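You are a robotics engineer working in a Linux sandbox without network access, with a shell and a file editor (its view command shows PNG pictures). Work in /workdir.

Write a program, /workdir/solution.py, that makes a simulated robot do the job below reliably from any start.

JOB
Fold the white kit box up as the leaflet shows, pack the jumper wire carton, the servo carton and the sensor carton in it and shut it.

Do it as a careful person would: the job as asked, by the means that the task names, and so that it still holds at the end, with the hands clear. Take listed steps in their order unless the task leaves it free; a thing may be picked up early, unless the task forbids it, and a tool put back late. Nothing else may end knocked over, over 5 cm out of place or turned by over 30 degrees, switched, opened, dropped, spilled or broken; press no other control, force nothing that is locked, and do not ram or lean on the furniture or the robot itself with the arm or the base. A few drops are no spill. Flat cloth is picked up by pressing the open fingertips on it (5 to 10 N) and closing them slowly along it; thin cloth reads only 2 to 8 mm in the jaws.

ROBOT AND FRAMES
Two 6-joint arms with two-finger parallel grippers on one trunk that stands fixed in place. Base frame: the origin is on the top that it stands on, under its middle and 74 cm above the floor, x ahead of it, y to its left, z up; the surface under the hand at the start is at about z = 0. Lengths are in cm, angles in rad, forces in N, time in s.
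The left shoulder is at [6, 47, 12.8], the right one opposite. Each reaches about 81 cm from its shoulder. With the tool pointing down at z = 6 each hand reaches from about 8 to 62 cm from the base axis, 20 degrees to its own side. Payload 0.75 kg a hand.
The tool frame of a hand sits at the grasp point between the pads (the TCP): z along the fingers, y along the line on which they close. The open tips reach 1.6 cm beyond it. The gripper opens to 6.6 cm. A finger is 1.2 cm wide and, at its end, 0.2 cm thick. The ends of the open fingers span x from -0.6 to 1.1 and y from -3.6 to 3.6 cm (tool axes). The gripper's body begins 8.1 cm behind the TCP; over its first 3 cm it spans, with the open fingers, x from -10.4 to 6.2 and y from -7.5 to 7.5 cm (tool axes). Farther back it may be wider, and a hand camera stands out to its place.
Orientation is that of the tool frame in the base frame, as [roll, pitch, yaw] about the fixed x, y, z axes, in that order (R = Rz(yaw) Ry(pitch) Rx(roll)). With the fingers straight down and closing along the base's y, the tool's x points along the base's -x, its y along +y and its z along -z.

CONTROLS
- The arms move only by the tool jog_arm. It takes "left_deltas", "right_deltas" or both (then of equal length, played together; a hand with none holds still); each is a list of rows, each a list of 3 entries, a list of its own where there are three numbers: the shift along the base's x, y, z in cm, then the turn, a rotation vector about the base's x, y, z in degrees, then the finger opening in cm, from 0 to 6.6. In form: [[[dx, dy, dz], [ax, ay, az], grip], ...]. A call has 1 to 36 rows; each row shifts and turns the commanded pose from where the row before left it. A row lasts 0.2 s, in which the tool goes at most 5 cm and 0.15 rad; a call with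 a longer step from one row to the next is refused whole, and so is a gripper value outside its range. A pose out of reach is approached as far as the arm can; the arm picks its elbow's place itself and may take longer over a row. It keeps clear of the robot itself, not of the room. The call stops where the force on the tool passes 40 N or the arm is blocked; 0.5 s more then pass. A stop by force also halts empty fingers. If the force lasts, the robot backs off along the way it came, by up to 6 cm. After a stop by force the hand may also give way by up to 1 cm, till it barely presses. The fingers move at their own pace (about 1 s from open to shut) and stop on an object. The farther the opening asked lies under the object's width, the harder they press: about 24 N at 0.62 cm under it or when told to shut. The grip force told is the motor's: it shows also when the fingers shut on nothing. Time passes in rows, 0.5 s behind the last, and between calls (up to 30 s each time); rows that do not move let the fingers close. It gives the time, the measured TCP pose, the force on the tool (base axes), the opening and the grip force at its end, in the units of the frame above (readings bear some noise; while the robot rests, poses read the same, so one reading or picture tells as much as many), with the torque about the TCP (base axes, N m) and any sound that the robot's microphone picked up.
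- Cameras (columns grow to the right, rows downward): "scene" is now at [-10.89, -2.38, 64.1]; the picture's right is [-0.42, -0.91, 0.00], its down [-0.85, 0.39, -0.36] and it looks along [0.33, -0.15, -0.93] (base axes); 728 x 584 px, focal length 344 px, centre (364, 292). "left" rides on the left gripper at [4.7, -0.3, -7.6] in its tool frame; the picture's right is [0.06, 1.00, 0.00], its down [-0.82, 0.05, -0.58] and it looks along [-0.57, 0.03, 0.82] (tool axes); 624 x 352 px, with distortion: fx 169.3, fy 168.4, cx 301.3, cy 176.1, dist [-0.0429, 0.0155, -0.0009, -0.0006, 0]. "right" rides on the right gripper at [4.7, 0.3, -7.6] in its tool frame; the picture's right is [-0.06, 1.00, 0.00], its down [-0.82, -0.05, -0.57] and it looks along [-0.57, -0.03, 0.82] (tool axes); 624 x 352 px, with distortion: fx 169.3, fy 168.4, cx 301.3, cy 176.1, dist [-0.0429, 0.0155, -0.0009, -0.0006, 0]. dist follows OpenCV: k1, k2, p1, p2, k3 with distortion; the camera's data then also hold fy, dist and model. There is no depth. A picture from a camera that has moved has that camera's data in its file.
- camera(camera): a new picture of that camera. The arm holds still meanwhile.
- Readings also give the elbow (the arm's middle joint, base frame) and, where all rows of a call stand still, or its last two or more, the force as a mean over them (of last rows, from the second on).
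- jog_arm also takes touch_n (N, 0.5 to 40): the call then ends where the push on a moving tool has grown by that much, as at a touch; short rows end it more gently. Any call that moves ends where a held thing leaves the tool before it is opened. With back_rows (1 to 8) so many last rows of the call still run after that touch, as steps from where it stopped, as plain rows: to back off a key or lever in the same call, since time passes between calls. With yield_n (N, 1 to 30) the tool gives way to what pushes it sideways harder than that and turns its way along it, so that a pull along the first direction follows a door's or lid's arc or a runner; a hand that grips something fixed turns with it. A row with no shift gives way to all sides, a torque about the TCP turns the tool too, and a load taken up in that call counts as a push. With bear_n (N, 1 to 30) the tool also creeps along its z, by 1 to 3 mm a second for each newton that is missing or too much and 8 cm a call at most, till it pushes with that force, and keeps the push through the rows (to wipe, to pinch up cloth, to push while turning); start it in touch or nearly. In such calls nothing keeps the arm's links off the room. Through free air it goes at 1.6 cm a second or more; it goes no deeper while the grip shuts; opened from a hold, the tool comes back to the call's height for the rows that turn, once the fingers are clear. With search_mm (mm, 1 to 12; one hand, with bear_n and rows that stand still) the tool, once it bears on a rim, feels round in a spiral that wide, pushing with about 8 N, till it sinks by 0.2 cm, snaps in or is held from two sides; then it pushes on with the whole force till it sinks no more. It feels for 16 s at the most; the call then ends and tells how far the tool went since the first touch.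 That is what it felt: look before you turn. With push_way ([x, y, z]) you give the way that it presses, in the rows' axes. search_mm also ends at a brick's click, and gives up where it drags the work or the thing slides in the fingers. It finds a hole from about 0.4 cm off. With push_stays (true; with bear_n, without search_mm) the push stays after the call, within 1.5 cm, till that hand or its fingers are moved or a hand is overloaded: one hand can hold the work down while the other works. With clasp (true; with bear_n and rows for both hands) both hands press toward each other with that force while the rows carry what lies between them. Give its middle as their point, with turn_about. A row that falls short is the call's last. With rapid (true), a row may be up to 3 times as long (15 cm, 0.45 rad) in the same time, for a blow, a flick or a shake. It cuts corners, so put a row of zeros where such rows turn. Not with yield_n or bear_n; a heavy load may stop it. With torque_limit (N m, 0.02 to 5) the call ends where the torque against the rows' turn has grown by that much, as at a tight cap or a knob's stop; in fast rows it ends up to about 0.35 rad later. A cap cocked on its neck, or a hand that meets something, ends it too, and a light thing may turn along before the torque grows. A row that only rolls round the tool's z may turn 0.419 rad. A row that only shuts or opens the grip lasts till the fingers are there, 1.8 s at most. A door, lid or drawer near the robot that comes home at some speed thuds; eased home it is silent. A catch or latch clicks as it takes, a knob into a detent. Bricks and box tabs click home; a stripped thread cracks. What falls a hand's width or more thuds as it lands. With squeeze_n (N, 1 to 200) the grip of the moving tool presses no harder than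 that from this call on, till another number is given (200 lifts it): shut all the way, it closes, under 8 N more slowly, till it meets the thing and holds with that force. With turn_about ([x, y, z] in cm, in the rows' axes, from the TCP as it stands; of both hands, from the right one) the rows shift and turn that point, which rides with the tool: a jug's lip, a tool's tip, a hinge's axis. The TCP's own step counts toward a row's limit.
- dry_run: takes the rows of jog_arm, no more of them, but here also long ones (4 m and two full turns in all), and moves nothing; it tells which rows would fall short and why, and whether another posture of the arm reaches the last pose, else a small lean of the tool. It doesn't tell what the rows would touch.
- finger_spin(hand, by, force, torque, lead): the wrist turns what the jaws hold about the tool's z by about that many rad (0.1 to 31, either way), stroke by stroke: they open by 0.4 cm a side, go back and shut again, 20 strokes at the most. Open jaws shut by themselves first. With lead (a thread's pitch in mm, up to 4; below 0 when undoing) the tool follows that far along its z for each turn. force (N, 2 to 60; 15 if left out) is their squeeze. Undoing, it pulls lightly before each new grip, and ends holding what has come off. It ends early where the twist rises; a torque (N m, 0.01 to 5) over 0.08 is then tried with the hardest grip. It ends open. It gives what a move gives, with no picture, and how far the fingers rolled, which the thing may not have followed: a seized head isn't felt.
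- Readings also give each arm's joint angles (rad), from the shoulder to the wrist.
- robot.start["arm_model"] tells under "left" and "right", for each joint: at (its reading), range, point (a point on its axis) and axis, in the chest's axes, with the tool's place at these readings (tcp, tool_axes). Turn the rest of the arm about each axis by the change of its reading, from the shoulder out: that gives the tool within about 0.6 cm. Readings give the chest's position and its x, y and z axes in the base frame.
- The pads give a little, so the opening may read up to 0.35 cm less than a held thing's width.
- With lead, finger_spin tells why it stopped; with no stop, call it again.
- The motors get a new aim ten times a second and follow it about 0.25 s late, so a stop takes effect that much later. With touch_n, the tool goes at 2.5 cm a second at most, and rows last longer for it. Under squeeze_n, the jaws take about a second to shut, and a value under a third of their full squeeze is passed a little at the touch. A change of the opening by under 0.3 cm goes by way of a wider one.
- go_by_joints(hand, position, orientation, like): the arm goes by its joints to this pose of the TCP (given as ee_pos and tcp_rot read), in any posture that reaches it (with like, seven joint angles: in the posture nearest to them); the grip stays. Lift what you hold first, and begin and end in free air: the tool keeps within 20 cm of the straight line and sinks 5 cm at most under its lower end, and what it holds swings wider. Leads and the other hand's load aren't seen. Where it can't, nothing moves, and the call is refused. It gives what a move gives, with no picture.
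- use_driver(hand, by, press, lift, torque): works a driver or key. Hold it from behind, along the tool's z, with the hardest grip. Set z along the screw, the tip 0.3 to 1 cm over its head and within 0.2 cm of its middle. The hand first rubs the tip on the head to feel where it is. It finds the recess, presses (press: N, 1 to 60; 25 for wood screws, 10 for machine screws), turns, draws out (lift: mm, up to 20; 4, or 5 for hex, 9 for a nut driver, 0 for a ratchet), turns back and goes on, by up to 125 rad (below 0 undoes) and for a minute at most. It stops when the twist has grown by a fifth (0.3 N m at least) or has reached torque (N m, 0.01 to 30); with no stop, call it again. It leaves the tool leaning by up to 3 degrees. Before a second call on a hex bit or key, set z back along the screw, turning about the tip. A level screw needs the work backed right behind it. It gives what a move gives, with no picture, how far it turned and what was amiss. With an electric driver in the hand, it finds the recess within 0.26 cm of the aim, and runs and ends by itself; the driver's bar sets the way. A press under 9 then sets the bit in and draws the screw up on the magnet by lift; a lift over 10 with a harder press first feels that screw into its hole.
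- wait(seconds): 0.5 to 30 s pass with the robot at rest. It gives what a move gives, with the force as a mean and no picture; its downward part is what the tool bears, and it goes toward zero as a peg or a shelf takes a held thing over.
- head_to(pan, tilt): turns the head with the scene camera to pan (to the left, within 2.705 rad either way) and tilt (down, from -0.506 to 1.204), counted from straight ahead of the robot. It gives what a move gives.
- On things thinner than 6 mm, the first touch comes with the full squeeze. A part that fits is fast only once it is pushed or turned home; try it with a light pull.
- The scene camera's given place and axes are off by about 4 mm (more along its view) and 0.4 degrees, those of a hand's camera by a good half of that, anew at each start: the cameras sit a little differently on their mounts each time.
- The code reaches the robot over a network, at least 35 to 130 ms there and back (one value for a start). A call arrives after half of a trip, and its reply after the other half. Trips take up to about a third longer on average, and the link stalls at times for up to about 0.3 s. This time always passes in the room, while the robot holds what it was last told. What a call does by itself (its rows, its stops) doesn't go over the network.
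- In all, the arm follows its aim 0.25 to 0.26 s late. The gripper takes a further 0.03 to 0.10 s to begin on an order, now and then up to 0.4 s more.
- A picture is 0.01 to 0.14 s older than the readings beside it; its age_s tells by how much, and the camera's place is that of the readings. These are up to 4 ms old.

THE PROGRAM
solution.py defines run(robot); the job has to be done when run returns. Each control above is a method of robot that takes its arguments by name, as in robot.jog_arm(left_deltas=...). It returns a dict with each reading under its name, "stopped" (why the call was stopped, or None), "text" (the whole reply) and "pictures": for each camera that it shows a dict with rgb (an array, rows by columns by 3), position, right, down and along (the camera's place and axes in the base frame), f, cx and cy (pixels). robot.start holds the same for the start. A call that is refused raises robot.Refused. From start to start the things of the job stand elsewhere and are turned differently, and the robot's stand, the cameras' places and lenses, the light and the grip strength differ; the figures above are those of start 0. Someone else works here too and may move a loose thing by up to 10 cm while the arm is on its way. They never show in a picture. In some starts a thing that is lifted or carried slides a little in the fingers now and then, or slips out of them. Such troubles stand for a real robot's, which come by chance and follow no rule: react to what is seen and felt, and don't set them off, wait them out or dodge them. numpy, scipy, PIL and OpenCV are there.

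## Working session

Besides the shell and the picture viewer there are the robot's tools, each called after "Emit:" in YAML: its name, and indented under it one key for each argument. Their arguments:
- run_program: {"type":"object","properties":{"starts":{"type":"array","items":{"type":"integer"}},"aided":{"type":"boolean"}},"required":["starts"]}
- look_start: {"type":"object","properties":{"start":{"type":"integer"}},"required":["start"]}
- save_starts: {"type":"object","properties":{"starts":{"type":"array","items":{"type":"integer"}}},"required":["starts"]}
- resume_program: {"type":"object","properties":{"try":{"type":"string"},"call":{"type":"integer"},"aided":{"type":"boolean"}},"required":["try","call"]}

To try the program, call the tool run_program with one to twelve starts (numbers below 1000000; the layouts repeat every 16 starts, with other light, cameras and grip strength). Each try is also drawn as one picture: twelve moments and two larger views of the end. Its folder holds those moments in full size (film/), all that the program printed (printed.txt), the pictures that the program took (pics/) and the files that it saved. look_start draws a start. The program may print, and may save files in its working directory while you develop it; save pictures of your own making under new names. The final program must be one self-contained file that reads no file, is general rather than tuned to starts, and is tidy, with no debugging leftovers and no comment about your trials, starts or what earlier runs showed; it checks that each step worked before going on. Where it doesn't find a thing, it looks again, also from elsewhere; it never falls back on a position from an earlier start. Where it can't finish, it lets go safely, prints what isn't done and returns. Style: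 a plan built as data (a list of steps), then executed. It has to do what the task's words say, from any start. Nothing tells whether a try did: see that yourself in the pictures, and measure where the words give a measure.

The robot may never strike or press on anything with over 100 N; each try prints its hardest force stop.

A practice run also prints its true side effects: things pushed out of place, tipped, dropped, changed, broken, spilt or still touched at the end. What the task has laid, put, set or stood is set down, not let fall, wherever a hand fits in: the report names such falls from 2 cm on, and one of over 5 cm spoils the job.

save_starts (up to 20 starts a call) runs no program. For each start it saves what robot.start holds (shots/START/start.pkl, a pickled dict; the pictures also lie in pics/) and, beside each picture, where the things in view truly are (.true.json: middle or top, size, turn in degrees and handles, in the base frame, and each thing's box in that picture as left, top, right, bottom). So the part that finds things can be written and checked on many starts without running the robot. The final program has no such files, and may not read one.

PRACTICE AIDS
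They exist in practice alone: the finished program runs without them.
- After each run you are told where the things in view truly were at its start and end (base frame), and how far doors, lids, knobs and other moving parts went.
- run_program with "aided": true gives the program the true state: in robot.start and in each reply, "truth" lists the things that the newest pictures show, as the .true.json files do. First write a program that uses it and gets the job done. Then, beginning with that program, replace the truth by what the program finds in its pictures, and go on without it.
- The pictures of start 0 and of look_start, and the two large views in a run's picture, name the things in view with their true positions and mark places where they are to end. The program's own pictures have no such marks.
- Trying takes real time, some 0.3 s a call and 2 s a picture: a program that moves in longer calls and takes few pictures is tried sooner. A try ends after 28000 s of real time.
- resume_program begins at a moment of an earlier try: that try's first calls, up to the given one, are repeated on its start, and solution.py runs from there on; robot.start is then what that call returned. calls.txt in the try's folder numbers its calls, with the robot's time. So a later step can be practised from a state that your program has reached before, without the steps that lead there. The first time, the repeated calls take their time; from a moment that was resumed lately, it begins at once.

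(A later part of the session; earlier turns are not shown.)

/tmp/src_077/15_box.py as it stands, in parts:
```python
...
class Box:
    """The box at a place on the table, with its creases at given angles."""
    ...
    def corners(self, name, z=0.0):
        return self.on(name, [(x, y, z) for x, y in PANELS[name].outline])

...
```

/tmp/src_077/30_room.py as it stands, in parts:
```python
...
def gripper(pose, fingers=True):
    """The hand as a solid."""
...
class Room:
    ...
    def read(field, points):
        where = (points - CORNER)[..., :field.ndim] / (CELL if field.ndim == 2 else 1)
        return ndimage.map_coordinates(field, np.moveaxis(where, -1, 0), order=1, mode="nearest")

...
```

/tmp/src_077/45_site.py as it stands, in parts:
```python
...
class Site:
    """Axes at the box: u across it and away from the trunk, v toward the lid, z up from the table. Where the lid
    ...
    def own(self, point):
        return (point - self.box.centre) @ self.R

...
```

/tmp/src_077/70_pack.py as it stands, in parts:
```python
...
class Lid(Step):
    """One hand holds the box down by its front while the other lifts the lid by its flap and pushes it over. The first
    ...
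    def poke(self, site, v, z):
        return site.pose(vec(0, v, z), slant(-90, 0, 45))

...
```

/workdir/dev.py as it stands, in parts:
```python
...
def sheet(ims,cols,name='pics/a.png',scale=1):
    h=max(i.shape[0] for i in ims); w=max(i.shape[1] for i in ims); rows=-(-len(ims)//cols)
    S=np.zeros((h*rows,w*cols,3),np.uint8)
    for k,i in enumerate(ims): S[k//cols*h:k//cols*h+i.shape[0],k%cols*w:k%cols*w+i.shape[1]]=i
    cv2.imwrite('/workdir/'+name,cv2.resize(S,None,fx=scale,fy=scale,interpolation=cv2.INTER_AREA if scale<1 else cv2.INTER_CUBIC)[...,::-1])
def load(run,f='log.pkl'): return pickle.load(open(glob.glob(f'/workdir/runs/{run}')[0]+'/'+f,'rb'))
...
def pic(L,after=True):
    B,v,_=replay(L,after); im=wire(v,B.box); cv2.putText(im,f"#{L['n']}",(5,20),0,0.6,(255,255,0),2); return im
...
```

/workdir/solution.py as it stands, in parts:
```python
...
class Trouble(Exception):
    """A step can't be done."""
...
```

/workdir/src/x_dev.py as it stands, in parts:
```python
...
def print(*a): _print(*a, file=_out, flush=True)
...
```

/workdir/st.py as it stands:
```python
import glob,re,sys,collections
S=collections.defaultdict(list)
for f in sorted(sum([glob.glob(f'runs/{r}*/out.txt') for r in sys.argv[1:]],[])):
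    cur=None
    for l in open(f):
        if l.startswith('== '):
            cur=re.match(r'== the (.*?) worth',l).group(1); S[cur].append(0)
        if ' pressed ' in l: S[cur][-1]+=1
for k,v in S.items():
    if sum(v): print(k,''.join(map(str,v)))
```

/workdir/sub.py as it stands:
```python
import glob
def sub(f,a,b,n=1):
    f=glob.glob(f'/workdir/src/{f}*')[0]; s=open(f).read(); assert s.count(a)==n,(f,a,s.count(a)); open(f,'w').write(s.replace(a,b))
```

```bash
cd /workdir; mkdir -p bak/c8 && cp src/* bak/c8/; grep -v 'folded, packed' fake2.txt | cut -c1-160; grep -c 'folded, packed' fake2.txt; grep -E '^(Trouble|Giving|Not done|[A-Za-z]*Error)' runs/078*/out.txt | sed 's/runs.078_start//; s/(the readings are from after the stop)//; s/; the commanded.*//' | cut -c1-150; python3 st.py 078 | tail -8; cat src/70_pack.py; sed -n '/^== the lid/,$p' runs/078_start95/out.txt | cut -c1-170 | head -24
```

```text
32
111/out.txt:Trouble with the far side: a move was stopped (stopped in row 3 (left hand): the force on the tool passed its limit at 40 N 
111/out.txt:Trouble with the far side: the right hand can't reach where it has to go.
80/out.txt:Trouble with the far side: a move was stopped (stopped in row 9 (left hand): the force on the tool passed its limit at 40 N 
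80/out.txt:Trouble with the far side: a move was stopped (stopped in row 7 (left hand): the force on the tool passed its limit at 40 N 
80/out.txt:Trouble with the flap: a move was stopped (stopped in row 16 (left hand): the force on the tool passed its limit at 53 N 
86/out.txt:Trouble with the flap: a move was stopped (stopped in row 14 (left hand): the force on the tool passed its limit at 50 N 
88/out.txt:Trouble with the flap: a move was stopped (stopped in row 15 (left hand): the force on the tool passed its limit at 46 N 
88/out.txt:Trouble with the lid: the box has slid from under the hand.
88/out.txt:Trouble with the lid: the box has slid from under the hand.
88/out.txt:Trouble with the lid: the box has slid from under the hand.
88/out.txt:Trouble with the lid: the box has slid from under the hand.
88/out.txt:Trouble with the lid: the box has slid from under the hand.
89/out.txt:Trouble with the lid: the box has slid from under the hand.
90/out.txt:Trouble with the flap: a move was stopped (stopped in row 3 (right hand): the force on the tool passed its limit at 40 N 
far side 111122112111
near side 111112211121
front wall 111111111111
far wing 111112211113
near wing 121221221123
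flap 1110113111110111


# ---------------------------------------------------------------- packing and shutting

class Pack(Step):
    """A carton is laid on the box's floor, lengthwise from front to back."""

    def __init__(self, name, u, v):
        self.name, self.place = name, vec(u, v, 2 * HALF)

    def __str__(self):
        return "the " + self.name

    def done(self, job):
        return self.name in job.packed

    def pose(self, site, end, lean):
        return grasp(Lying(site.at(self.place), site.box.yaw + 90), end, lean, CARTONS[self.name].size[1] + 1)

    def parts(self, job):
        job.seek(self.name)
        poses = {(hand, end, lean): [lifted(self.pose(job.site, end, lean), height) for height in (0, CARRY)]
                 for hand in HANDS for end in (0, 180) for lean in LEANS}
        ways = [Way({hand: poses[hand, end, lean]}, room, hand=hand, flip=flip, end=end, lean=lean)
                for hand, flip, lean, room in job.grasps(self.name) for end in (0, 180)]
        if not ways:
            raise Trouble("no hand can take it")
        return [ways]

    def do(self, job, way):
        job.pick(way.hand, self.name, way.flip, way.lean)
        job.hover(way.hand, self.pose(job.site, way.end, way.lean)._replace(grip=0), CARRY)
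        job.set_down(way.hand, self.pose(job.site, way.end, way.lean))
        laid = find_carton(job.view(way.hand), self.name, self.place[2])
        job.say("   laid", laid and job.site.own(laid.p) - self.place, laid and laid.yaw - job.box.yaw)  # DEV
        if laid and norm(job.site.own(laid.p) - self.place) > 1.8:
            job.cartons[self.name] = laid
            raise Trouble("it doesn't lie where it should")
        job.packed.add(self.name)


class Lid(Step):
    """One hand holds the box down by its front while the other lifts the lid by its flap and pushes it over. The first
    then cups lid and flap, tucks them in and presses the lid down, while the other backs the box."""

    PUSH = [(32, 2.2), (28.3, 2), (23.5, 7), (17.5, 11), (13, 13), (9, 14), (5.8, 13.6), (7.3, 8.8), (5, 8.5), (2.5, 9), (1, 9.7)]
    AWAY = [(-1, 1.2), (-7, 3), (-8, 12)]  # how the holding hand leaves
    ROUND = [(3, 12), (12, 9), (11.5, 3.8), (9.1, 3.8)]
    TUCK = [(65, 80), (67, 100), (69, 116), (74, 116), (77, 113), (79.5, 110)]  # the lid's angle and the flap's
    DOWN = [(80, -32), (81, -22), (83, -8), (86, 5), (90, 8)]  # the lid's angle and the tool's lean

    def __str__(self):
        return "the lid"

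    def done(self, job):
        return job.box.lid_angle > 172

    def shapes(self, site):
        return [lid(*angles) for angles in ((15, 0), (35, 0), (55, 0), (70, 10), (90, 15), (90, 40), (90, 65))]

    def outcomes(self, site):
        return [lid(0, 0), lid(16, 0), AJAR, lid(80, 75)]

    def hold(self, site, v=0.0, z=0.0):
        axes = slant(90, 0, -42)
        return site.pose(vec(0, v - 7.65, z + 5.4 + sole(axes)), axes, 5)

    def pinch(self, site, way, back, grip):
        flap = site.fold("flap")
        shape = Box(0, 0, 0, {"back": back, "flap": flap})
        return site.pose(shape.on("flap", (0, 32.5, 0)), turn(X, flap + back - 90) @ slant(way.yaw, way.tilt), grip)

    def poke(self, site, v, z):
        return site.pose(vec(0, v, z), slant(-90, 0, 45))

    def cup(self, site, way, top, flap, clear=0.0):
        shape = Box(0, 0, 0, {"back": 89, "lid": top, "flap": flap})
        upper, lower = shape.on("lid", (0, 27.4, -0.35 - clear)), shape.on("flap", (0, 32.7, -0.2 - clear))
        across = upper - lower
        return site.pose((upper + lower) / 2, slant(way.yaw, 0, -math.degrees(math.atan2(across[2], across[1]))), norm(across))

    def press(self, site, way, top, lean):
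        return site.pose(Box(0, 0, 0, lid(89, top)).on("lid", (0, 27.4, -0.35)), slant(way.yaw, 0, lean), 4, Y)

    def parts(self, job):
        site = job.site
        lifts = [Way({}, AMPLE - (180 - yaw) / 450 - abs(tilt) / 60 - (54 - top) / 30, yaw=yaw, tilt=tilt, top=top)
                 for yaw in (180, 0) for tilt in (0, -20, 20) for top in (54, 46)]
        pushes = [Way({site.back: [self.poke(site, *at) for at in (*self.PUSH[:4:3], self.PUSH[-1], self.ROUND[-1])]})]
        tucks = [Way({}, AMPLE - (180 - yaw) / 450, yaw=yaw) for yaw in (180, 0)]
        holds = [self.hold(site, *shift) for shift in self.AWAY]
        for lift in lifts:
            lift.poses = {site.back: [self.pinch(site, lift, back, 3) for back in np.linspace(0, lift.top, 4)]}
        for tuck in tucks:
            tuck.poses = {site.front: [*holds, self.cup(site, tuck, 60, 62), *[self.cup(site, tuck, *at) for at in self.TUCK[2::3]],
                                       self.press(site, tuck, *self.DOWN[-1])]}
        return [lifts, pushes, tucks] if site.fold("back") < 9 else [pushes, tucks]

    def do(self, job, *ways):
        job.press(job.site.front, self.hold(job.site), force=21)
        job.show("held", job.site.front)  # DEV
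        for lift in ways[:-2]:
            self.set_ajar(job, lift)
        self.push_over(job)
        self.tuck_in(job, ways[-1])

    def set_ajar(self, job, way):
        def pose(back, grip=0):
            return self.pinch(job.site, way, back, grip)

        hand = job.site.back
        job.pinch(hand, pose(0, 3))
        job.stroke(hand, *map(pose, np.linspace(4, way.top, 12)), step=1.5)
        job.call("wait", seconds=5)
        job.show("back", *HANDS)  # DEV
        job.assume(lid(16, 0))
        free = pose(20, 3)
        job.stroke(hand, *map(pose, np.linspace(way.top - 9, 20, 4)), *[free] * 3, free._replace(p=free.p - 4 * free.R[:, 2]), step=1.5)

    def push_over(self, job):
        pusher, holder = job.site.back, job.site.front
        job.hover(pusher, self.poke(job.site, *self.PUSH[0]), 3)
        pokes, height = [self.poke(job.site, *at) for at in self.PUSH], job.fingertip(holder)[2]
        for k, pose in enumerate(pokes):
            job.stroke(pusher, pose, step=0.8)
            job.show(f"push {k}", holder)  # DEV
            if job.fingertip(holder)[2] < height - 0.6 and job.arms[holder].force[2] < 10:
                job.stroke(pusher, *pokes[k::-1], step=1.5)
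                job.assume(AJAR if k > 8 else lid(25, 5), 10)
                raise Trouble("the box has slid from under the hand")
        job.assume(lid(90, 58), 2)

    def tuck_in(self, job, way):
        pusher, tucker = job.site.back, job.site.front
        job.stroke(tucker, *[self.hold(job.site, *shift) for shift in self.AWAY], step=2)
        job.belief.slide(-1.3 * job.site.R[:, 1])
        job.belief.loosen({"x": 0.4, "y": 0.7, "yaw": 1, "flap": 3 + 6 * bool(job.mishaps[str(self)])})
        job.stroke(tucker, *sweep(tucker, job.pose(tucker), lifted(self.cup(job.site, way, 60, 62, 0.5), 3)), step=3)
        job.show("at cup", tucker)  # DEV
        if job.look(tucker) < 0.1:
            job.assume(AJAR, 10)
            raise Trouble("it doesn't stand as it should")
        flap = np.clip(job.site.fold("flap"), 45, 63)
        job.stroke(tucker, self.cup(job.site, way, 60, flap - 1, 0.5), self.cup(job.site, way, 64, flap + 1))
        job.show("cupped", tucker)  # DEV
        job.assume(AJAR, 8)
        job.stroke(pusher, *[self.poke(job.site, *at) for at in self.ROUND], step=1.5)
        for angles in self.TUCK:
            job.stroke(tucker, self.cup(job.site, way, *angles), step=0.5)
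            job.show(str(angles), *HANDS)  # DEV
        for angles in self.DOWN:
            pose = self.press(job.site, way, *angles)
            job.stroke(tucker, pose, step=0.6)
            job.show(f"{angles} over {(job.pose(tucker).p - pose.p)[2]:.2f}", tucker, finger=Y)  # DEV
            if angles[0] < 85 and job.arms[tucker].force[2] > 14 and (job.pose(tucker).p - pose.p)[2] > 0.8:
                raise Trouble("its flap has caught on the front wall")
        job.lean_on(tucker, 14)
        job.call("wait", seconds=10)
        job.show("leant", tucker)  # DEV
        gaping = job.fingertip(tucker, Y)[2] > 6.0
        job.assume({**lid(86, 83 if gaping else 93), "flap": 88}, 1.5)
        job.lift(tucker, 8)
        job.stroke(pusher, self.poke(job.site, 13, 5))
== the lid worth=1.9 yaw=180 tilt=20 top=46 worth=2.5 worth=2.5 yaw=180
   look#524 r 81/184 bad=0.08 d=[-0.   0.1  0.1] err(0.07,-0.04,-0.2) Wr-3 I-3 T+3
#527 1362s held (22.8,-17.2,21.0,t0) T=81  |r [-0.03 -7.71  5.86] F=[ 6  1 19] g=5.01
   look#529 l 172/314 bad=0.08 d=[-0.  -0.1 -0.2] err(0.04,-0.10,-0.4) Wr-3
#530 1368s pinched (22.8,-17.2,21.0,t0) I=93 T=86 P=67  |l [ 0.13 30.98  2.31] F=[1 1 9] g=0.19
#532 1377s back (22.7,-17.2,21.0,t0) I=90 T=89 L=14 P=64  |l [ 0.07 22.43 17.79] F=[ 0 13 -1] g=0.19 |r [-0.04 -7.73  5.75] F=[ 3  0 18] g=5.01
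   look#536 l 79/114 bad=0.15 d=[-0.  -0.  -0.1] err(0.13,-0.01,-0.5) Wr-3 B+16 I+6 T-7 L-4
#537 1400s push 0 (22.7,-17.3,21.0,t0) L=4  |r [-0.04 -7.72  5.74] F=[ 1  0 18] g=5.01
#538 1402s push 1 (22.7,-17.3,21.0,t0) B=12  |r [-0.04 -7.72  5.74] F=[ 2  1 17] g=5.01
#539 1404s push 2 (22.7,-17.3,21.0,t0) B=25 L=14  |r [-0.03 -7.71  5.75] F=[ 2  0 18] g=5.02
#540 1406s push 3 (22.7,-17.3,21.0,t0) B=43 L=17  |r [-0.03 -7.72  5.75] F=[ 1  0 18] g=5.02
#541 1408s push 4 (22.7,-17.3,21.0,t1) B=62  |r [-0.03 -7.73  5.74] F=[ 1  0 18] g=5.02
#542 1410s push 5 (22.7,-17.3,21.0,t1) B=80 I=88 T=91  |r [-0.03 -7.73  5.74] F=[ 0  0 17] g=5.02
#543 1412s push 6 (22.7,-17.3,21.0,t1) B=90 L=20  |r [-0.03 -7.74  5.74] F=[ 1  1 17] g=5.02
#544 1414s push 7 (22.7,-17.3,21.0,t0) L=24  |r [-0.04 -7.73  5.74] F=[ 2  1 18] g=5.02
#545 1415s push 8 (22.7,-17.3,21.0,t0) I=86 T=93 L=48  |r [-0.04 -7.76  5.73] F=[ 2  0 19] g=5.02
#546 1416s push 9 (22.7,-17.3,21.0,t0) L=59  |r [-0.04 -7.75  5.73] F=[ 1  0 16] g=5.02
#547 1417s push 10 (22.7,-17.3,21.0,t0)   |r [-0.04 -7.75  5.72] F=[ 1  0 17] g=5.02
#549 1424s at cup (22.8,-17.8,20.0,t0)   |r [ 0.16 -5.28 15.88] F=[9 4 3] g=5.34
   look#550 r 112/202 bad=0.00 d=[-0.4  0.6 -0.7] err(0.13,-0.15,-0.2) I+10 T-10
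#551 1426s cupped (22.8,-17.7,20.0,t0) L=62  |r [ 0.1  -5.76 11.59] F=[10  6  2] g=4.75
#553 1431s (65, 80) (23.1,-18.2,20.0,t0) P=84  |l [0.07 8.81 4.14] F=[2 6 2] g=0.00 |r [ 0.19 -5.73 11.  ] F=[9 3 3] g=4.49
#554 1433s (67, 100) (23.1,-18.2,20.0,t0) L=64 P=104  |l [0.06 8.8  4.15] F=[1 5 2] g=0.00 |r [ 0.15 -5.47 10.17] F=[ 1 -2  5] g=4.04
#555 1435s (69, 116) (23.2,-18.2,21.0,t0) L=66 P=116  |l [0.06 8.79 4.15] F=[0 5 3] g=0.00 |r [ 0.15 -5.32  9.71] F=[ 2 -1  5] g=3.51
```

```bash
cd /workdir && grep -hE 'leant|END' runs/07[78]*/out.txt | cut -c1-110 | paste - - | sed 's/#[0-9]* [0-9]*s//g; s/([^)]*)//g' | cut -c1-140; echo; sed -n '/^== the flap/,$p' runs/078_start88/out.txt | grep -vE 'push [0-4] |look#|find|leads|strayed' | sed -n '1,200p' | sed -n '/the lid/,$p' | cut -c1-165 | head -64
```

```text
 leant  P=85 L=94  |r [-0.16 -6.9   5.05] F=[-2 -2 15] g=4.00	 END   
 leant  L=95 P=85  |l [-0.13 -7.05  5.11] F=[ 1 -1 14] g=3.93	 END   
 leant  L=95 P=85  |r [-0.06 -6.95  5.1 ] F=[-1 -2 14] g=3.97	 END   
 leant  L=94 P=86  |l [-0.08 -6.92  5.17] F=[ 0 -2 16] g=3.94	 END   
 leant  P=87 L=93  |r [-0.01 -7.1   5.1 ] F=[ 1  3 15] g=3.91	 END   
 leant  P=87 L=93  |r [-0.11 -6.94  5.18] F=[ 1  1 14] g=3.97	 END   
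 END   	 leant  L=93 P=87  |l [-0.05 -7.04  5.15] F=[-1 -4 14] g=3.91
 END   	 leant  P=86 L=94  |l [-0.05 -6.89  5.08] F=[ 1  2 17] g=3.98
 END   	 leant  P=85 L=95  |r [-0.04 -7.13  5.19] F=[-1 -5 14] g=3.94
 END   	 leant  L=93 P=87  |l [-0.19 -7.08  5.19] F=[ 0 -2 12] g=3.93
 END   	 leant  L=95 P=85  |r [-0.31 -6.92  5.13] F=[-1 -1 19] g=3.88
 END   	 leant  L=95 P=85  |r [-0.28 -6.83  5.21] F=[ 3  1 17] g=3.91
 END   	 leant  L=94 P=86  |r [-0.13 -6.85  5.14] F=[ 5  1 14] g=3.93
 END   	 leant  P=86 L=94  |r [-0.16 -6.96  5.11] F=[-1 -2 15] g=3.96
 END   	 leant  P=85 L=95  |r [-0.12 -6.87  5.14] F=[-3 -5 14] g=3.96
 END   	 leant  L=95 P=85  |r [-0.16 -6.83  5.13] F=[ 0 -1 15] g=3.94
 END   	 leant  L=94 P=86  |l [-0.14 -7.04  5.15] F=[ 1  1 16] g=3.92
 END   	 leant  B=89 P=86 L=94  |r [-0.12 -7.06  5.14] F=[ 0 -1 18] g=3.93
 END   	 leant  P=87 L=93  |r [-0.48 -7.    5.13] F=[ 1  0 15] g=3.92
 END   	 leant  L=93 P=88  |r [-0.35 -6.87  5.24] F=[-4 -2 14] g=3.96
 END   	 leant  L=95 P=85  |l [-0.13 -6.9   5.19] F=[ 0 -2 16] g=3.94
 END   	 leant  L=94 P=86  |r [-0.09 -6.95  5.19] F=[ 1 -2 17] g=3.97
 END   	 leant  L=92 P=88  |r [-0.31 -6.95  5.16] F=[-1  0 15] g=3.95
 END   	

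plan the lid sq 0.4 cost 49 room 1.7 move [ 2. -2.  0.] legs [3]
#453 1174s pinched (18.2,-9.1,2.0,t0)   |r [-0.01 -8.4   2.57] F=[2 4 9] g=0.85
#454 1175s carried (20.1,-11.1,2.0,t0)   |r [  1.87 -10.48   2.62] F=[-7 -9 -1] g=0.85
#457 1180s located (20.2,-11.1,2.0,t0) I=97 
plan the lid sq 0.4 cost 17 room 1.7 move [0. 0. 0.] legs []
== the lid worth=2.2 yaw=180 tilt=0 top=46 worth=2.5 worth=2.5 yaw=180
#462 1189s held (20.2,-11.1,2.0,t0) I=92 T=88  |r [-0.14 -7.7   5.75] F=[ 3  1 20] g=5.04
#465 1195s pinched (20.2,-11.1,2.0,t0) P=66 I=89 T=91  |l [-0.02 31.12  2.34] F=[0 0 6] g=0.21
#467 1204s back (20.2,-11.1,2.0,t1) P=64 L=13 I=85 T=95  |l [-0.15 22.63 17.81] F=[-4 11 -4] g=0.21 |r [-0.18 -7.77  5.65] F=[ 1  0 20] g=5.04
Trouble with the lid: the box has slid from under the hand.
#474 1225s trouble (20.3,-15.6,2.0,t0) L=-1 B=12  |l [-0.09 31.91  2.2 ] F=[ 5 -7 -7] g=0.00 |r [-0.64 -8.45  4.44] F=[ 1 -2  4] g=5.04
   others [0.5, 0.5, 0.68, 0.69, 0.46, 0.41]
#479 1239s located (20.3,-15.6,2.0,t0)  
plan the lid sq 0.4 cost 38 room 2.1 move [ 2. -2.  7.] legs [2]
#482 1247s pinched (20.3,-15.7,2.0,t0) I=87  |r [-0.05 -8.45  2.66] F=[1 1 8] g=0.84
#483 1248s carried (22.2,-17.5,9.0,t0)   |r [  2.83 -10.28   2.72] F=[-7 -7 -2] g=0.84
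#486 1253s located (22.2,-17.6,9.0,t0) T=92 
plan the lid sq 0.4 cost 16 room 2.0 move [0. 0. 0.] legs []
== the lid worth=2.5 worth=2.5 yaw=180
#491 1262s held (22.2,-17.6,9.0,t0) I=84 T=95  |r [-0.04 -7.69  5.65] F=[ 3  1 23] g=5.05
Trouble with the lid: the box has slid from under the hand.
#497 1276s trouble (23.1,-22.2,9.0,t0) L=-1  |l [-0.14 31.88  2.09] F=[  3 -10  -6] g=0.00 |r [-0.57 -8.21  4.62] F=[ 1 -1  4] g=5.05
   others [0.56, 0.56, 0.7, 0.76, 0.47, 0.4]
#502 1291s located (23.1,-22.2,9.0,t0)  
plan the lid sq 0.4 cost 40 room 2.0 move [0. 0. 0.] legs []
== the lid worth=2.5 worth=2.5 yaw=180
#508 1301s held (23.1,-22.6,9.0,t0)   |r [-0.28 -7.79  5.41] F=[ 3  2 19] g=5.04
Trouble with the lid: the box has slid from under the hand.
#514 1316s trouble (23.9,-26.8,9.0,t0) L=-1  |l [-0.13 31.98  1.97] F=[  2 -10  -5] g=0.00 |r [-0.83 -8.11  4.59] F=[ 0 -1  4] g=5.04
   others [0.5, 0.5, 0.63, 0.71, 0.42, 0.38]
#519 1331s located (23.9,-26.8,9.0,t0)  
plan the lid sq 0.4 cost 45 room 2.5 move [ 2.  8. 14.] legs [5]
#522 1338s pinched (23.9,-26.8,9.0,t0) I=87  |r [-0.08 -8.29  2.74] F=[-1  0  5] g=0.83
#523 1342s carried (25.8,-18.7,23.0,t0)   |r [ 5.07 -0.35  2.73] F=[-11  -6   2] g=0.83
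#526 1346s located (25.8,-18.7,23.0,t0) T=93 
plan the lid sq 0.4 cost 16 room 2.4 move [0. 0. 0.] legs []
== the lid worth=2.5 worth=2.5 yaw=180
#531 1354s held (25.8,-18.7,23.0,t0)   |r [-0.14 -7.68  5.68] F=[ 3  1 19] g=5.03
Trouble with the lid: the box has slid from under the hand.
#538 1373s trouble (27.5,-22.8,23.0,t0) L=-1  |l [-0.11 31.93  2.  ] F=[ -3 -11  -5] g=0.00 |r [-0.61 -8.39  4.74] F=[1 0 4] g=5.03
   others [0.56, 0.56, 0.7, 0.74, 0.45, 0.41]
#544 1391s located (27.5,-22.8,23.0,t0)  
plan the lid sq 0.4 cost 44 room 2.4 move [-2.  6.  0.] legs [4]
#547 1399s pinched (27.5,-22.7,23.0,t0) I=87  |r [-0.02 -8.23  2.79] F=[3 1 9] g=0.85
#548 1402s carried (25.3,-16.7,24.0,t0)   |r [ 0.41 -1.89  2.79] F=[-10  -5   0] g=0.85
#551 1406s located (25.3,-16.7,24.0,t0) T=93 
plan the lid sq 0.4 cost 17 room 2.4 move [0. 0. 0.] legs []
== the lid worth=2.5 worth=2.5 yaw=180
#556 1414s held (25.3,-16.7,24.0,t0)   |r [-0.03 -7.68  5.66] F=[ 3  2 20] g=5.03
Trouble with the lid: the box has slid from under the hand.
#563 1433s trouble (27.2,-20.8,24.0,t0) L=-1  |l [-0.01 31.85  2.01] F=[ -2 -11  -6] g=0.00 |r [-0.75 -8.42  4.43] F=[ 1 -1  5] g=5.03
   others [0.58, 0.58, 0.7, 0.75, 0.43, 0.41]
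#569 1451s located (27.2,-20.8,24.0,t0)  
plan the lid sq 0.4 cost 43 room 2.4 move [-2.  4.  0.] legs [3]
#572 1459s pinched (27.2,-20.9,24.0,t0) I=87  |r [ 0.05 -8.33  2.76] F=[ 1 -1  8] g=0.87
#573 1461s carried (25.0,-16.9,24.0,t0)   |r [-0.36 -3.79  2.78] F=[5 1 1] g=0.87
#576 1465s located (25.0,-16.9,24.0,t0) T=92 
plan the lid sq 0.4 cost 20 room 2.2 move [0. 0. 0.] legs []
== the lid worth=2.5 worth=2.5 yaw=180
#581 1473s held (25.0,-16.9,24.0,t0)   |r [-0.06 -7.73  5.67] F=[ 1  0 19] g=5.05
#590 1496s push 5 (25.2,-17.3,24.0,t0) B=82  |r [-0.27 -7.95  5.37] F=[ 1 -1 17] g=5.03
#591 1497s push 6 (25.2,-17.3,24.0,t0) L=16 B=90  |r [-0.27 -7.95  5.37] F=[ 1 -2 17] g=5.03
#592 1499s push 7 (25.2,-17.3,24.0,t0)   |r [-0.27 -7.95  5.37] F=[ 0 -1 16] g=5.03
#593 1500s push 8 (25.2,-17.3,24.0,t1) L=42  |r [-0.27 -7.97  5.37] F=[ 0 -1 18] g=5.03
```

View /workdir/runs/078_start95/film.png

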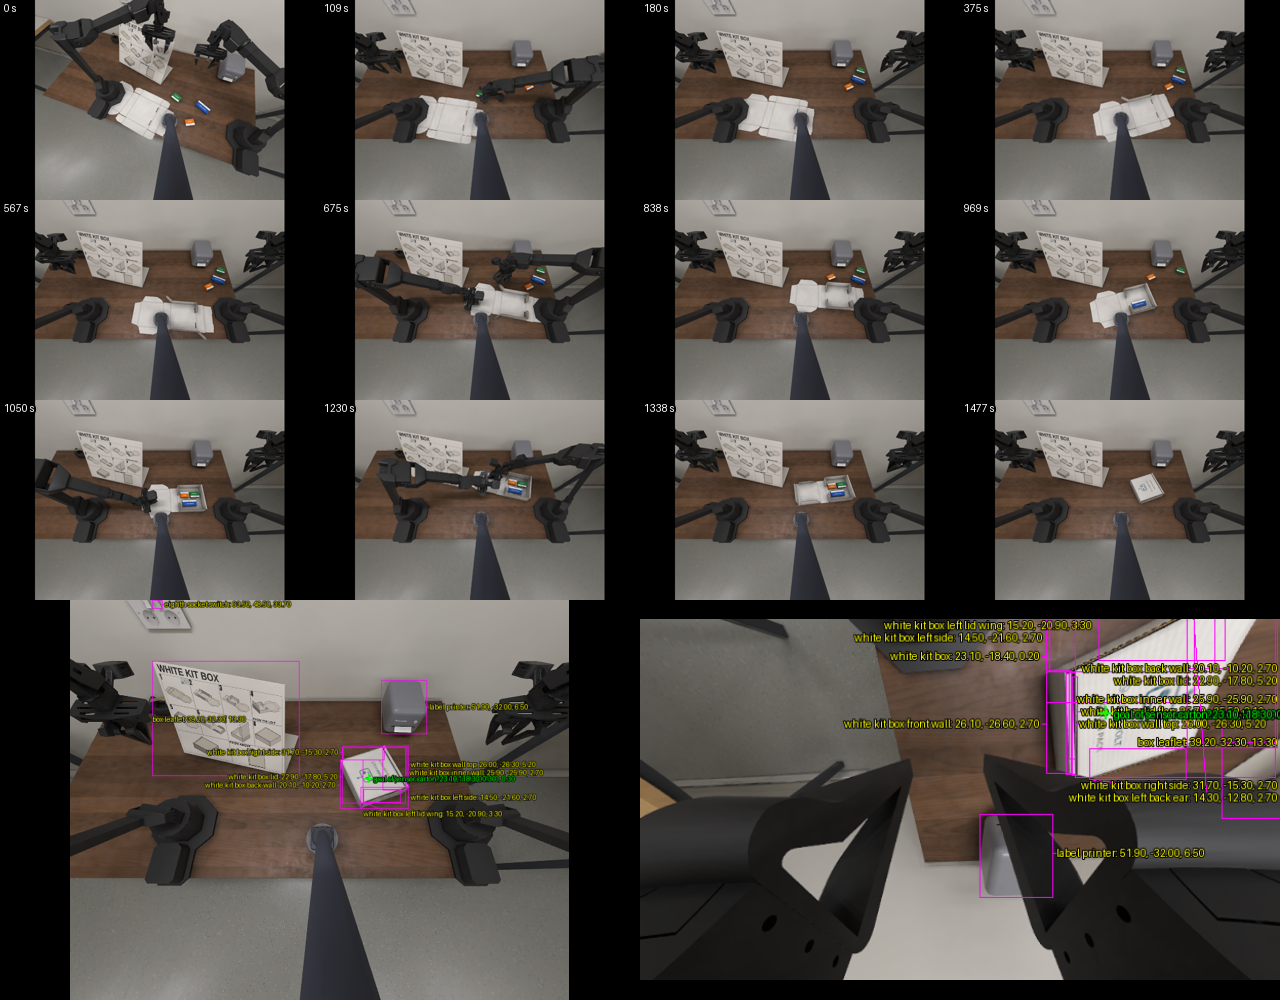

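```bash
cd /workdir && sed -n '/^== the lid/,$p' runs/078_start88/out.txt | grep -E 'push [0-4]|look#|held|Trouble' | cut -c1-150 | sed -n '1,22p;40,52p'; echo; sed -n '/^== the lid/,$p' runs/078_start89/out.txt | grep -E 'push [0-4]|==|held|Trouble' | cut -c1-150 | head -16; echo; for f in runs/07[78]*/out.txt; do echo $(echo $f | cut -c6-17) $(grep -m1 '^== the lid' $f | cut -c22-50) $(grep -m1 -A0 ' push 3 ' $f | sed 's/.*|//')  $(grep -m1 -B5 ' push 0 ' $f | grep look | tail -1 | sed 's/.*err//'); done
```

```text
   look#459 r 115/185 bad=0.07 d=[-0.  -0.1  0.1] err(-0.19,-0.28,-0.4) 
#462 1189s held (20.2,-11.1,2.0,t0) I=92 T=88  |r [-0.14 -7.7   5.75] F=[ 3  1 20] g=5.04
   look#464 l 153/228 bad=0.04 d=[ 0.1 -0.  -0.1] err(-0.11,-0.29,-0.4) I+5 T-5
   look#470 l 65/109 bad=0.14 d=[-0.  -0.  -0.2] err(-0.11,-0.30,-0.7) I+11 B+17 T-11
#471 1219s push 0 (20.2,-11.1,2.0,t0) L=-1  |r [-0.18 -7.75  5.65] F=[ 0  2 18] g=5.03
#472 1220s push 1 (20.2,-11.8,2.0,t0) L=-3  |r [-0.27 -7.9   5.42] F=[ 1 -2 17] g=5.09
#473 1223s push 2 (20.3,-15.5,2.0,t0) L=3  |r [-0.59 -8.42  4.49] F=[ 2 -2  3] g=5.04
Trouble with the lid: the box has slid from under the hand.
   look#479 s 449/487 bad=0.04 d=[ 0.  -4.4  0.1] err(-0.19,-0.17,-0.6) I+10 T-10
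   look#481 r 54/110 bad=0.06 d=[ 0.  -0.1 -0.1] err(-0.17,-0.24,-0.7) I+10 T-10
   look#486 s 455/485 bad=0.04 d=[-0.1  0.   0.3] err(-0.19,-0.15,-0.3) I+8 T-9
   look#488 r 115/188 bad=0.07 d=[-0.  -0.1 -0.1] err(-0.20,-0.22,-0.4) I+8 T-9
#491 1262s held (22.2,-17.6,9.0,t0) I=84 T=95  |r [-0.04 -7.69  5.65] F=[ 3  1 23] g=5.05
   look#493 l 95/121 bad=0.11 d=[ 0.1 -0.  -0.2] err(-0.23,0.08,-0.6) I+11 T-11
#494 1270s push 0 (22.3,-17.9,9.0,t0)   |r [-0.19 -7.76  5.42] F=[ 0  1 20] g=5.05
#495 1271s push 1 (22.4,-18.1,9.0,t0) L=-4  |r [-0.16 -7.8   5.4 ] F=[ 0 -3 22] g=5.05
#496 1274s push 2 (23.1,-22.1,9.0,t0) L=3  |r [-0.5  -8.21  4.66] F=[ 2 -1  5] g=5.05
Trouble with the lid: the box has slid from under the hand.
   look#502 s 456/484 bad=0.04 d=[ 0.7 -4.6  0.2] err(-0.29,-0.23,-0.4) I+10 T-10
   look#504 r 110/188 bad=0.07 d=[-0. -0. -0.] err(-0.30,-0.27,-0.4) I+10 T-10
#508 1301s held (23.1,-22.6,9.0,t0)   |r [-0.28 -7.79  5.41] F=[ 3  2 19] g=5.04
   look#510 l 91/121 bad=0.11 d=[ 0.1 -0.1  0.1] err(-0.25,0.00,-0.3) I+11 T-11
   look#553 r 114/188 bad=0.07 d=[-0. -0.  0.] err(-0.26,-0.29,-0.2) I+9 T-9
#556 1414s held (25.3,-16.7,24.0,t0)   |r [-0.03 -7.68  5.66] F=[ 3  2 20] g=5.03
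   look#559 l 91/121 bad=0.11 d=[ 0.   0.2 -0.2] err(-0.26,-0.12,-0.4) I+11 T-11
#560 1426s push 0 (25.3,-16.7,24.0,t0) I=84 T=95  |r [-0.13 -7.84  5.62] F=[ 1  2 22] g=5.03
#561 1428s push 1 (25.5,-17.2,24.0,t0) L=-3  |r [-0.25 -7.94  5.37] F=[ 1 -1 22] g=5.03
#562 1430s push 2 (27.2,-20.8,24.0,t0) L=3  |r [-0.69 -8.43  4.48] F=[ 2 -2  5] g=5.03
Trouble with the lid: the box has slid from under the hand.
   look#569 s 462/485 bad=0.05 d=[ 1.9 -4.3 -0. ] err(-0.28,-0.30,-0.5) I+10 T-10
   look#571 r 65/112 bad=0.07 d=[ 0.1 -0.1 -0. ] err(-0.20,-0.39,-0.5) I+10 T-10
   look#576 s 463/487 bad=0.05 d=[-0.2 -0.  -0.1] err(-0.25,-0.22,-0.5) I+8 T-9
   look#578 r 114/188 bad=0.07 d=[-0. -0. -0.] err(-0.26,-0.24,-0.6) I+8 T-9
#581 1473s held (25.0,-16.9,24.0,t0)   |r [-0.06 -7.73  5.67] F=[ 1  0 19] g=5.05
   look#584 l 97/121 bad=0.11 d=[ 0.1  0.2 -0.3] err(-0.19,-0.09,-0.9) I+9 T-10

== the lid worth=1.9 yaw=180 tilt=20 top=46 worth=2.5 worth=2.5 yaw=180
#411 1116s held (21.8,-15.3,21.0,t0) I=90 T=89  |r [-0.05 -7.59  5.87] F=[ 1 -1 22] g=5.00
#421 1154s push 0 (22.2,-16.2,21.0,t0) L=-1 P=67  |r [-0.37 -7.67  5.29] F=[-1  0 14] g=5.04
#422 1155s push 1 (22.3,-16.5,22.0,t0) L=-3  |r [-0.29 -7.85  5.27] F=[ 0 -4 16] g=5.04
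#423 1158s push 2 (23.8,-20.3,21.0,t0) L=3  |r [-0.6  -7.98  4.78] F=[ 1 -2  5] g=5.04
#424 1160s push 3 (25.5,-24.8,21.0,t5) B=20  |r [-0.65 -7.97  4.73] F=[ 1 -1  5] g=5.04
#425 1162s push 4 (26.8,-28.3,21.0,t8) L=5  |r [-0.69 -7.96  4.69] F=[1 0 4] g=5.04
Trouble with the lid: the box has slid from under the hand.
== the lid worth=1.9 yaw=180 tilt=20 top=46 worth=2.5 worth=2.5 yaw=180
#444 1212s held (20.9,-15.0,21.0,t0)   |r [-0.13 -7.58  5.82] F=[ 2  0 21] g=5.01
#454 1250s push 0 (20.9,-14.9,20.0,t0) L=-0 P=67  |r [-0.08 -7.44  5.81] F=[ 1  1 20] g=5.06
#455 1252s push 1 (20.9,-14.9,20.0,t0) B=15  |r [-0.08 -7.44  5.81] F=[ 0  2 20] g=5.06
#456 1254s push 2 (21.2,-15.5,20.0,t0) B=29 L=7  |r [-0.2  -7.57  5.49] F=[ 1  1 17] g=5.06
#457 1257s push 3 (21.2,-15.5,20.0,t0) B=47 L=11  |r [-0.2  -7.57  5.48] F=[ 1  1 18] g=5.06
#458 1259s push 4 (21.2,-15.5,20.0,t0) B=66  |r [-0.19 -7.58  5.48] F=[ 2  1 17] g=5.06
#464 1268s push 10 (21.2,-15.5,20.0,t0)   |r [-0.21 -7.58  5.48] F=[ 0  0 16] g=5.06

077_start64/ yaw=180 tilt=0 top=54 worth=2 r [ 0.08 -7.82 5.44] F=[ 0 1 19] g=5.04 (-0.00,0.05,-0.3) B+16 Wl-3 I+11 T-11
077_start65/ yaw=180 tilt=0 top=54 worth=2 l [ 0. -7.69 5.64] F=[ 1 0 20] g=5.05 (-0.37,0.04,-0.2) B+17 T-8 I+8
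077_start67/ yaw=180 tilt=0 top=46 worth=2 r [ 0.13 -7.67 5.71] F=[-2 2 19] g=5.06 (0.30,-0.08,-0.3) B+17 T-5 I+5
077_start69/ yaw=180 tilt=0 top=54 worth=2 l [-0.17 -7.55 5.36] F=[ 0 1 24] g=4.97 (0.23,-0.05,0.5) T-11 I+11 B+18
077_start71/ yaw=180 tilt=0 top=54 worth=2 r [-0.02 -7.55 5.43] F=[ 0 0 22] g=5.06 (-0.25,-0.23,-0.9) T-11 I+11 B+18
077_start72/ yaw=180 tilt=0 top=46 worth=2 r [ 0.01 -7.48 5.51] F=[ 1 0 20] g=5.05 (-0.01,-0.15,-0.6) L-4 I+11 T-12 B+15
077_start73/
077_start75/ yaw=180 tilt=0 top=46 worth=2 l [-0.07 -7.68 5.4 ] F=[ 0 -1 17] g=4.99 (-0.03,0.11,-0.4) T-8 I+8 B+18
077_start76/ yaw=180 tilt=0 top=54 worth=2 l [-0.03 -7.46 5.4 ] F=[ 1 0 22] g=5.01 (-0.44,-0.16,-0.4) T-11 I+11 B+17
077_start77/ yaw=180 tilt=0 top=54 worth=2 r [ 0.15 -7.71 5.72] F=[-1 0 22] g=5.06 (0.22,-0.11,0.5) T-11 I+11 B+16
077_start78/ yaw=180 tilt=0 top=54 worth=2 l [ 0.13 -7.65 5.45] F=[ 1 1 20] g=5.06 (0.64,0.06,0.6) T-11 I+11 B+18 Wr-3
077_start79/ yaw=180 tilt=0 top=46 worth=2 r [-0.14 -7.7 5.5 ] F=[ 0 2 19] g=5.06 (0.03,0.25,0.5) B+18 I+11 T-11
078_start105 yaw=180 tilt=20 top=46 worth= r [-0.11 -7.42 5.81] F=[ 1 0 18] g=5.02 (0.78,-0.05,0.1) I+8 T-7 B+13 Wl+3
078_start111 yaw=180 tilt=0 top=46 worth=2 r [-0.07 -7.58 5.42] F=[ 0 0 16] g=5.04 (0.04,0.26,0.1) B+14 T-11 I+11 Wl-4
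078_start80/ yaw=180 tilt=0 top=46 worth=2 r [ 0.04 -7.96 5.15] F=[ 0 -2 17] g=5.07 (0.08,-0.06,0.1) T-11 I+11 B+17
078_start82/ yaw=180 tilt=0 top=54 worth=2 r [-0.08 -7.54 5.44] F=[ 0 2 22] g=5.05 (0.16,0.07,0.3) P+3 L-7 I+11 B+21 T-11 Wl-4
078_start83/ yaw=180 tilt=0 top=54 worth=2 r [-0.04 -7.47 5.38] F=[-1 1 19] g=4.96 (0.34,0.34,-0.3) B+18 T-11 I+11
078_start84/ yaw=180 tilt=0 top=54 worth=2 l [-0.12 -7.6 5.67] F=[ 1 1 23] g=5.05 (0.04,-0.03,0.0) I+11 T-10 B+16
078_start86/ yaw=180 tilt=0 top=46 worth=2 r [-0.32 -7.97 4.93] F=[ 0 -2 16] g=5.01 (0.18,0.20,-0.2) T-11 B+16 I+11 Wr-3
078_start88/ yaw=180 tilt=0 top=46 worth=2 r [-0.27 -7.94 5.38] F=[ 2 -1 16] g=5.03 (-0.11,-0.30,-0.7) I+11 B+17 T-11
078_start89/ yaw=180 tilt=20 top=46 worth= r [-0.65 -7.97 4.73] F=[ 1 -1 5] g=5.04 (0.42,0.86,0.5) I+11 T-10 B+17 Wl-4
078_start90/ yaw=180 tilt=0 top=54 worth=2 l [-0. -7.77 5.53] F=[ 1 1 20] g=5.03 (0.79,0.17,-0.0) B+16 T-11 I+11
078_start93/ yaw=180 tilt=0 top=46 worth=2 r [ 0.15 -7.42 5.45] F=[-2 0 20] g=5.05 (0.25,0.07,0.7) I+11 T-11 B+19
078_start95/ yaw=180 tilt=20 top=46 worth= r [-0.03 -7.72 5.75] F=[ 1 0 18] g=5.02 (0.13,-0.01,-0.5) Wr-3 B+16 I+6 T-7 L-4
```

```bash
cd /workdir && sed -n '/^def gripper/,/^def robot_bodies/p' src/30_room.py | head -50; grep -n 'GRIPPER\|^TIP\|^def slant\|^def sole' -A7 src/10_geom.py src/30_room.py src/45_site.py | head -60; cat > t21.py <<'EOF'
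exec(open('dev.py').read())
site=Site(Box(20,0,0,{})); Ld=Lid()
im=np.full((420,1300,3),255,np.uint8)
for j,(at,B,L) in enumerate((((32,2.2),12,-1),((28.3,2),12,-3),((23.5,7),12,3))):
    def px(p): p=site.own(p); return (int(j*430+(p[1]-12)*14),int(400-p[2]*14))
    box=Box(20,0,0,{'back':B,'lid':L,'flap':64})
    for n in ('back','lid','flap'):
        c=box.corners(n); cv2.polylines(im,[np.array([px(p) for p in c])],True,(0,0,255),2)
    for p in gripper(Ld.poke(site,*at)).points: cv2.circle(im,px(p),1,(0,0,0),-1)
cv2.line(im,(0,400),(1300,400),(120,60,0))
log=load('078_start88'); ims=[pic(min(log,key=lambda L:abs(L['n']-n))) for n in (470,584)]
out=np.vstack([im[:,:1248],np.hstack(ims)]); sheet([out],1)
EOF
python3 t21.py
```

```text
def gripper(pose, fingers=True):
    """The hand as a solid."""
    blocks, points = BODY, BODY_POINTS
    if fingers:
        one, rim = FINGER + pose.grip / 2 * Y, FINGER_POINTS + pose.grip / 2 * Y
        blocks = np.vstack([blocks, one, np.sort(one * (1, -1, 1), 1)])
        points = np.vstack([points, rim, rim * (1, -1, 1)])
    return Solid(pose.p, pose.R, blocks, points @ pose.R.T + pose.p)


def forearm(hand, pose):
    """The middles of balls that fill the forearm."""
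    return np.linspace(*posture(hand, pose.p, pose.R)[1:], 10)


def ball(middle, radius):
    return middle + radius * BALL


def robot_bodies(poses):
src/45_site.py:40:def slant(yaw, lean_u=0.0, lean_v=0.0):
src/45_site.py-41-    """A tool's axes, with its camera toward the yaw and its body leaning so far along u and v."""
src/45_site.py-42-    return frame(-vec(math.tan(lean_u * DEG), math.tan(lean_v * DEG), 1), turn(Z, yaw - 90) @ X)
src/45_site.py-43-
src/45_site.py-44-
src/45_site.py:45:def sole(axes):
src/45_site.py-46-    """How far the lowest corner of a fingertip lies under its middle."""
src/45_site.py-47-    return 0.52 * abs(axes[2, 0]) + 0.2 * abs(axes[2, 1])
src/45_site.py-48-
src/45_site.py-49-
src/45_site.py-50-def swing(hinge, out, degrees, radius, under=0.0):
src/45_site.py-51-    """The point of a panel that has swung up from the table about the hinge; under is taken from its middle plane."""
src/45_site.py-52-    c, s = math.cos(degrees * DEG), math.sin(degrees * DEG)
```

View /workdir/pics/a.png

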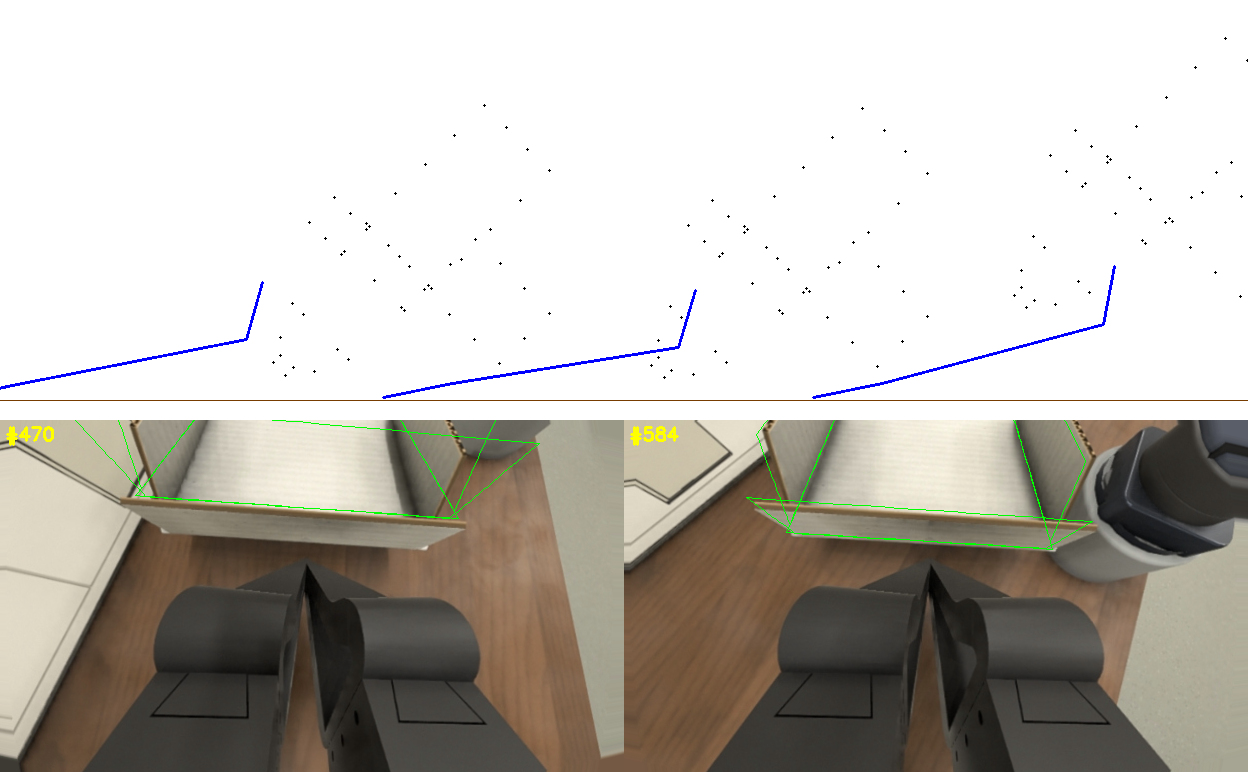

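```bash
cd /workdir && cat > ed9.py <<'EOF'
from sub import sub
sub('70', '''    PUSH = [(32, 2.2), (28.3, 2), (23.5, 7), (17.5, 11), (13, 13), (9, 14), (5.8, 13.6), (7.3, 8.8), (5, 8.5), (2.5, 9), (1, 9.7)]
''', '''    # The pushing fingertips go under the lid's end and up along its arc; then they slide down the lid's back.
    RAISE = [(32, 1.8), (29.2, 1.8), (28.3, 5.8), (26.3, 9), (22, 11.3), (17, 12), (13, 13), (9, 14), (5.8, 13.6)]
    BREAK = [(7.3, 8.8), (5, 8.5), (2.5, 9), (1, 9.7)]
''')
sub('70', '''(*self.PUSH[:4:3], self.PUSH[-1], self.ROUND[-1])]''', '''(*self.RAISE[::3], self.BREAK[-1], self.ROUND[-1])]''')
sub('70', '''self.poke(job.site, *self.PUSH[0]), 3)''', '''self.poke(job.site, *self.RAISE[0]), 3)''')
sub('70', '''for at in self.PUSH], job''', '''for at in self.RAISE + self.BREAK], job''')
sub('70', '''AJAR if k > 8 else''', '''AJAR if k > len(self.RAISE) else''')
EOF
python3 ed9.py
grep -hE '^   ! ' runs/07[23478]*/out.txt | sed -E 's/^   ! [0-9.]+ //; s/[0-9]+/N/g' | cut -c1-90 | sort | uniq -c | sort -rn | head -14; grep -E 'slipped' runs/07[23478]*/out.txt | cut -c1-120; grep -h '   laid' runs/07[478]*/out.txt | python3 -c "
import sys,re,numpy as np
R=[];n=0
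for l in sys.stdin:
    m=re.findall(r'-?\d+\.\d*(?:e-?\d+)?',l)
    if len(m)<4: n+=1; continue
    R.append([float(m[0]),float(m[1]),(float(m[3]))%180-90])
R=np.array(R); print(n,len(R),R.mean(0).round(2),R.std(0).round(2),np.abs(R).max(0).round(2)); print(np.sort(np.hypot(R[:,0],R[:,1]))[-8:].round(2))"; cat src/20_view.py src/28_survey.py | wc -c; cat src/* | wc -c
```

```text
     60 ['stopped in row N (right hand): the held thing left the tool; the commanded pose is now t
     56 ['heard: click, click']
     44 ['stopped in row N (left hand): the held thing left the tool; the commanded pose is now th
     28 ['stopped in row N (left hand): the force on the tool passed its limit at N N (the reading
     18 ['stopped in row N (right hand): the force on the tool passed its limit at N N (the readin
      3 ["right hand out of reach, approached as far as the arm can: row N (row N: the arm would m
6 92 [-0.01 -0.03  0.01] [0.2  0.17 0.52] [1.24 0.48 1.87]
[0.33 0.37 0.38 0.47 0.51 0.55 0.98 1.24]
11826
116317
```

```bash
cd /workdir && python3 - <<'EOF'
from sub import sub
sub('70', '''        if not ways:
            raise Trouble("no hand can take it")
''', '''        if not ways:
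            if job.is_inside(job.cartons[self.name]):
                job.packed.add(self.name)
            raise Trouble("no hand can take it")
''')
sub('70', '''        job.packed.add(self.name)
            raise''', '''        job.packed.add(self.name)
                del job.cartons[self.name]
            raise''')
sub('58', '''np.abs(self.box.own(lying.p)).max() < 8):''', '''self.is_inside(lying)):''')
sub('58', '''    def find_cartons(self, view, names):''', '''    def is_inside(self, lying):
        return np.abs(self.box.own(lying.p)).max() < 8

    def find_cartons(self, view, names):''')
EOF
sed -n '/def parts/,/return \[ways\]/p' src/70_pack.py | head -16; (SEED=5 OMP_NUM_THREADS=1 python3 fake.py 8 1 | cut -c1-200) && ./mk final && python3 -m pyflakes solution.py 2>&1 | head; wc solution.py; grep -nE 'DEV|say\(|show\(|sighted|\.rooms\(|open\(|pickle' solution.py; awk 'length>120' solution.py | wc -l; cp solution.py bak/final1.py
```

```text
    def parts(self, job):
        job.seek(self.name)
        poses = {(hand, end, lean): [lifted(self.pose(job.site, end, lean), height) for height in (0, CARRY)]
                 for hand in HANDS for end in (0, 180) for lean in LEANS}
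        ways = [Way({hand: poses[hand, end, lean]}, room, hand=hand, flip=flip, end=end, lean=lean)
                for hand, flip, lean, room in job.grasps(self.name) for end in (0, 180)]
        if not ways:
            if job.is_inside(job.cartons[self.name]):
                job.packed.add(self.name)
                del job.cartons[self.name]
            raise Trouble("no hand can take it")
        return [ways]
    def parts(self, job):
        site = job.site
        lifts = [Way({}, AMPLE - (180 - yaw) / 450 - abs(tilt) / 60 - (54 - top) / 30, yaw=yaw, tilt=tilt, top=top)
                 for yaw in (180, 0) for tilt in (0, -20, 20) for top in (54, 46)]
-- 8: 12 moves 3 asides 837s cpu 70s The box is folded, packed and shut.
-- 1: 12 moves 1 asides 803s cpu 56s The box is folded, packed and shut.
python3.13: No module named pyflakes
  2230  13513 107371 solution.py
31
```

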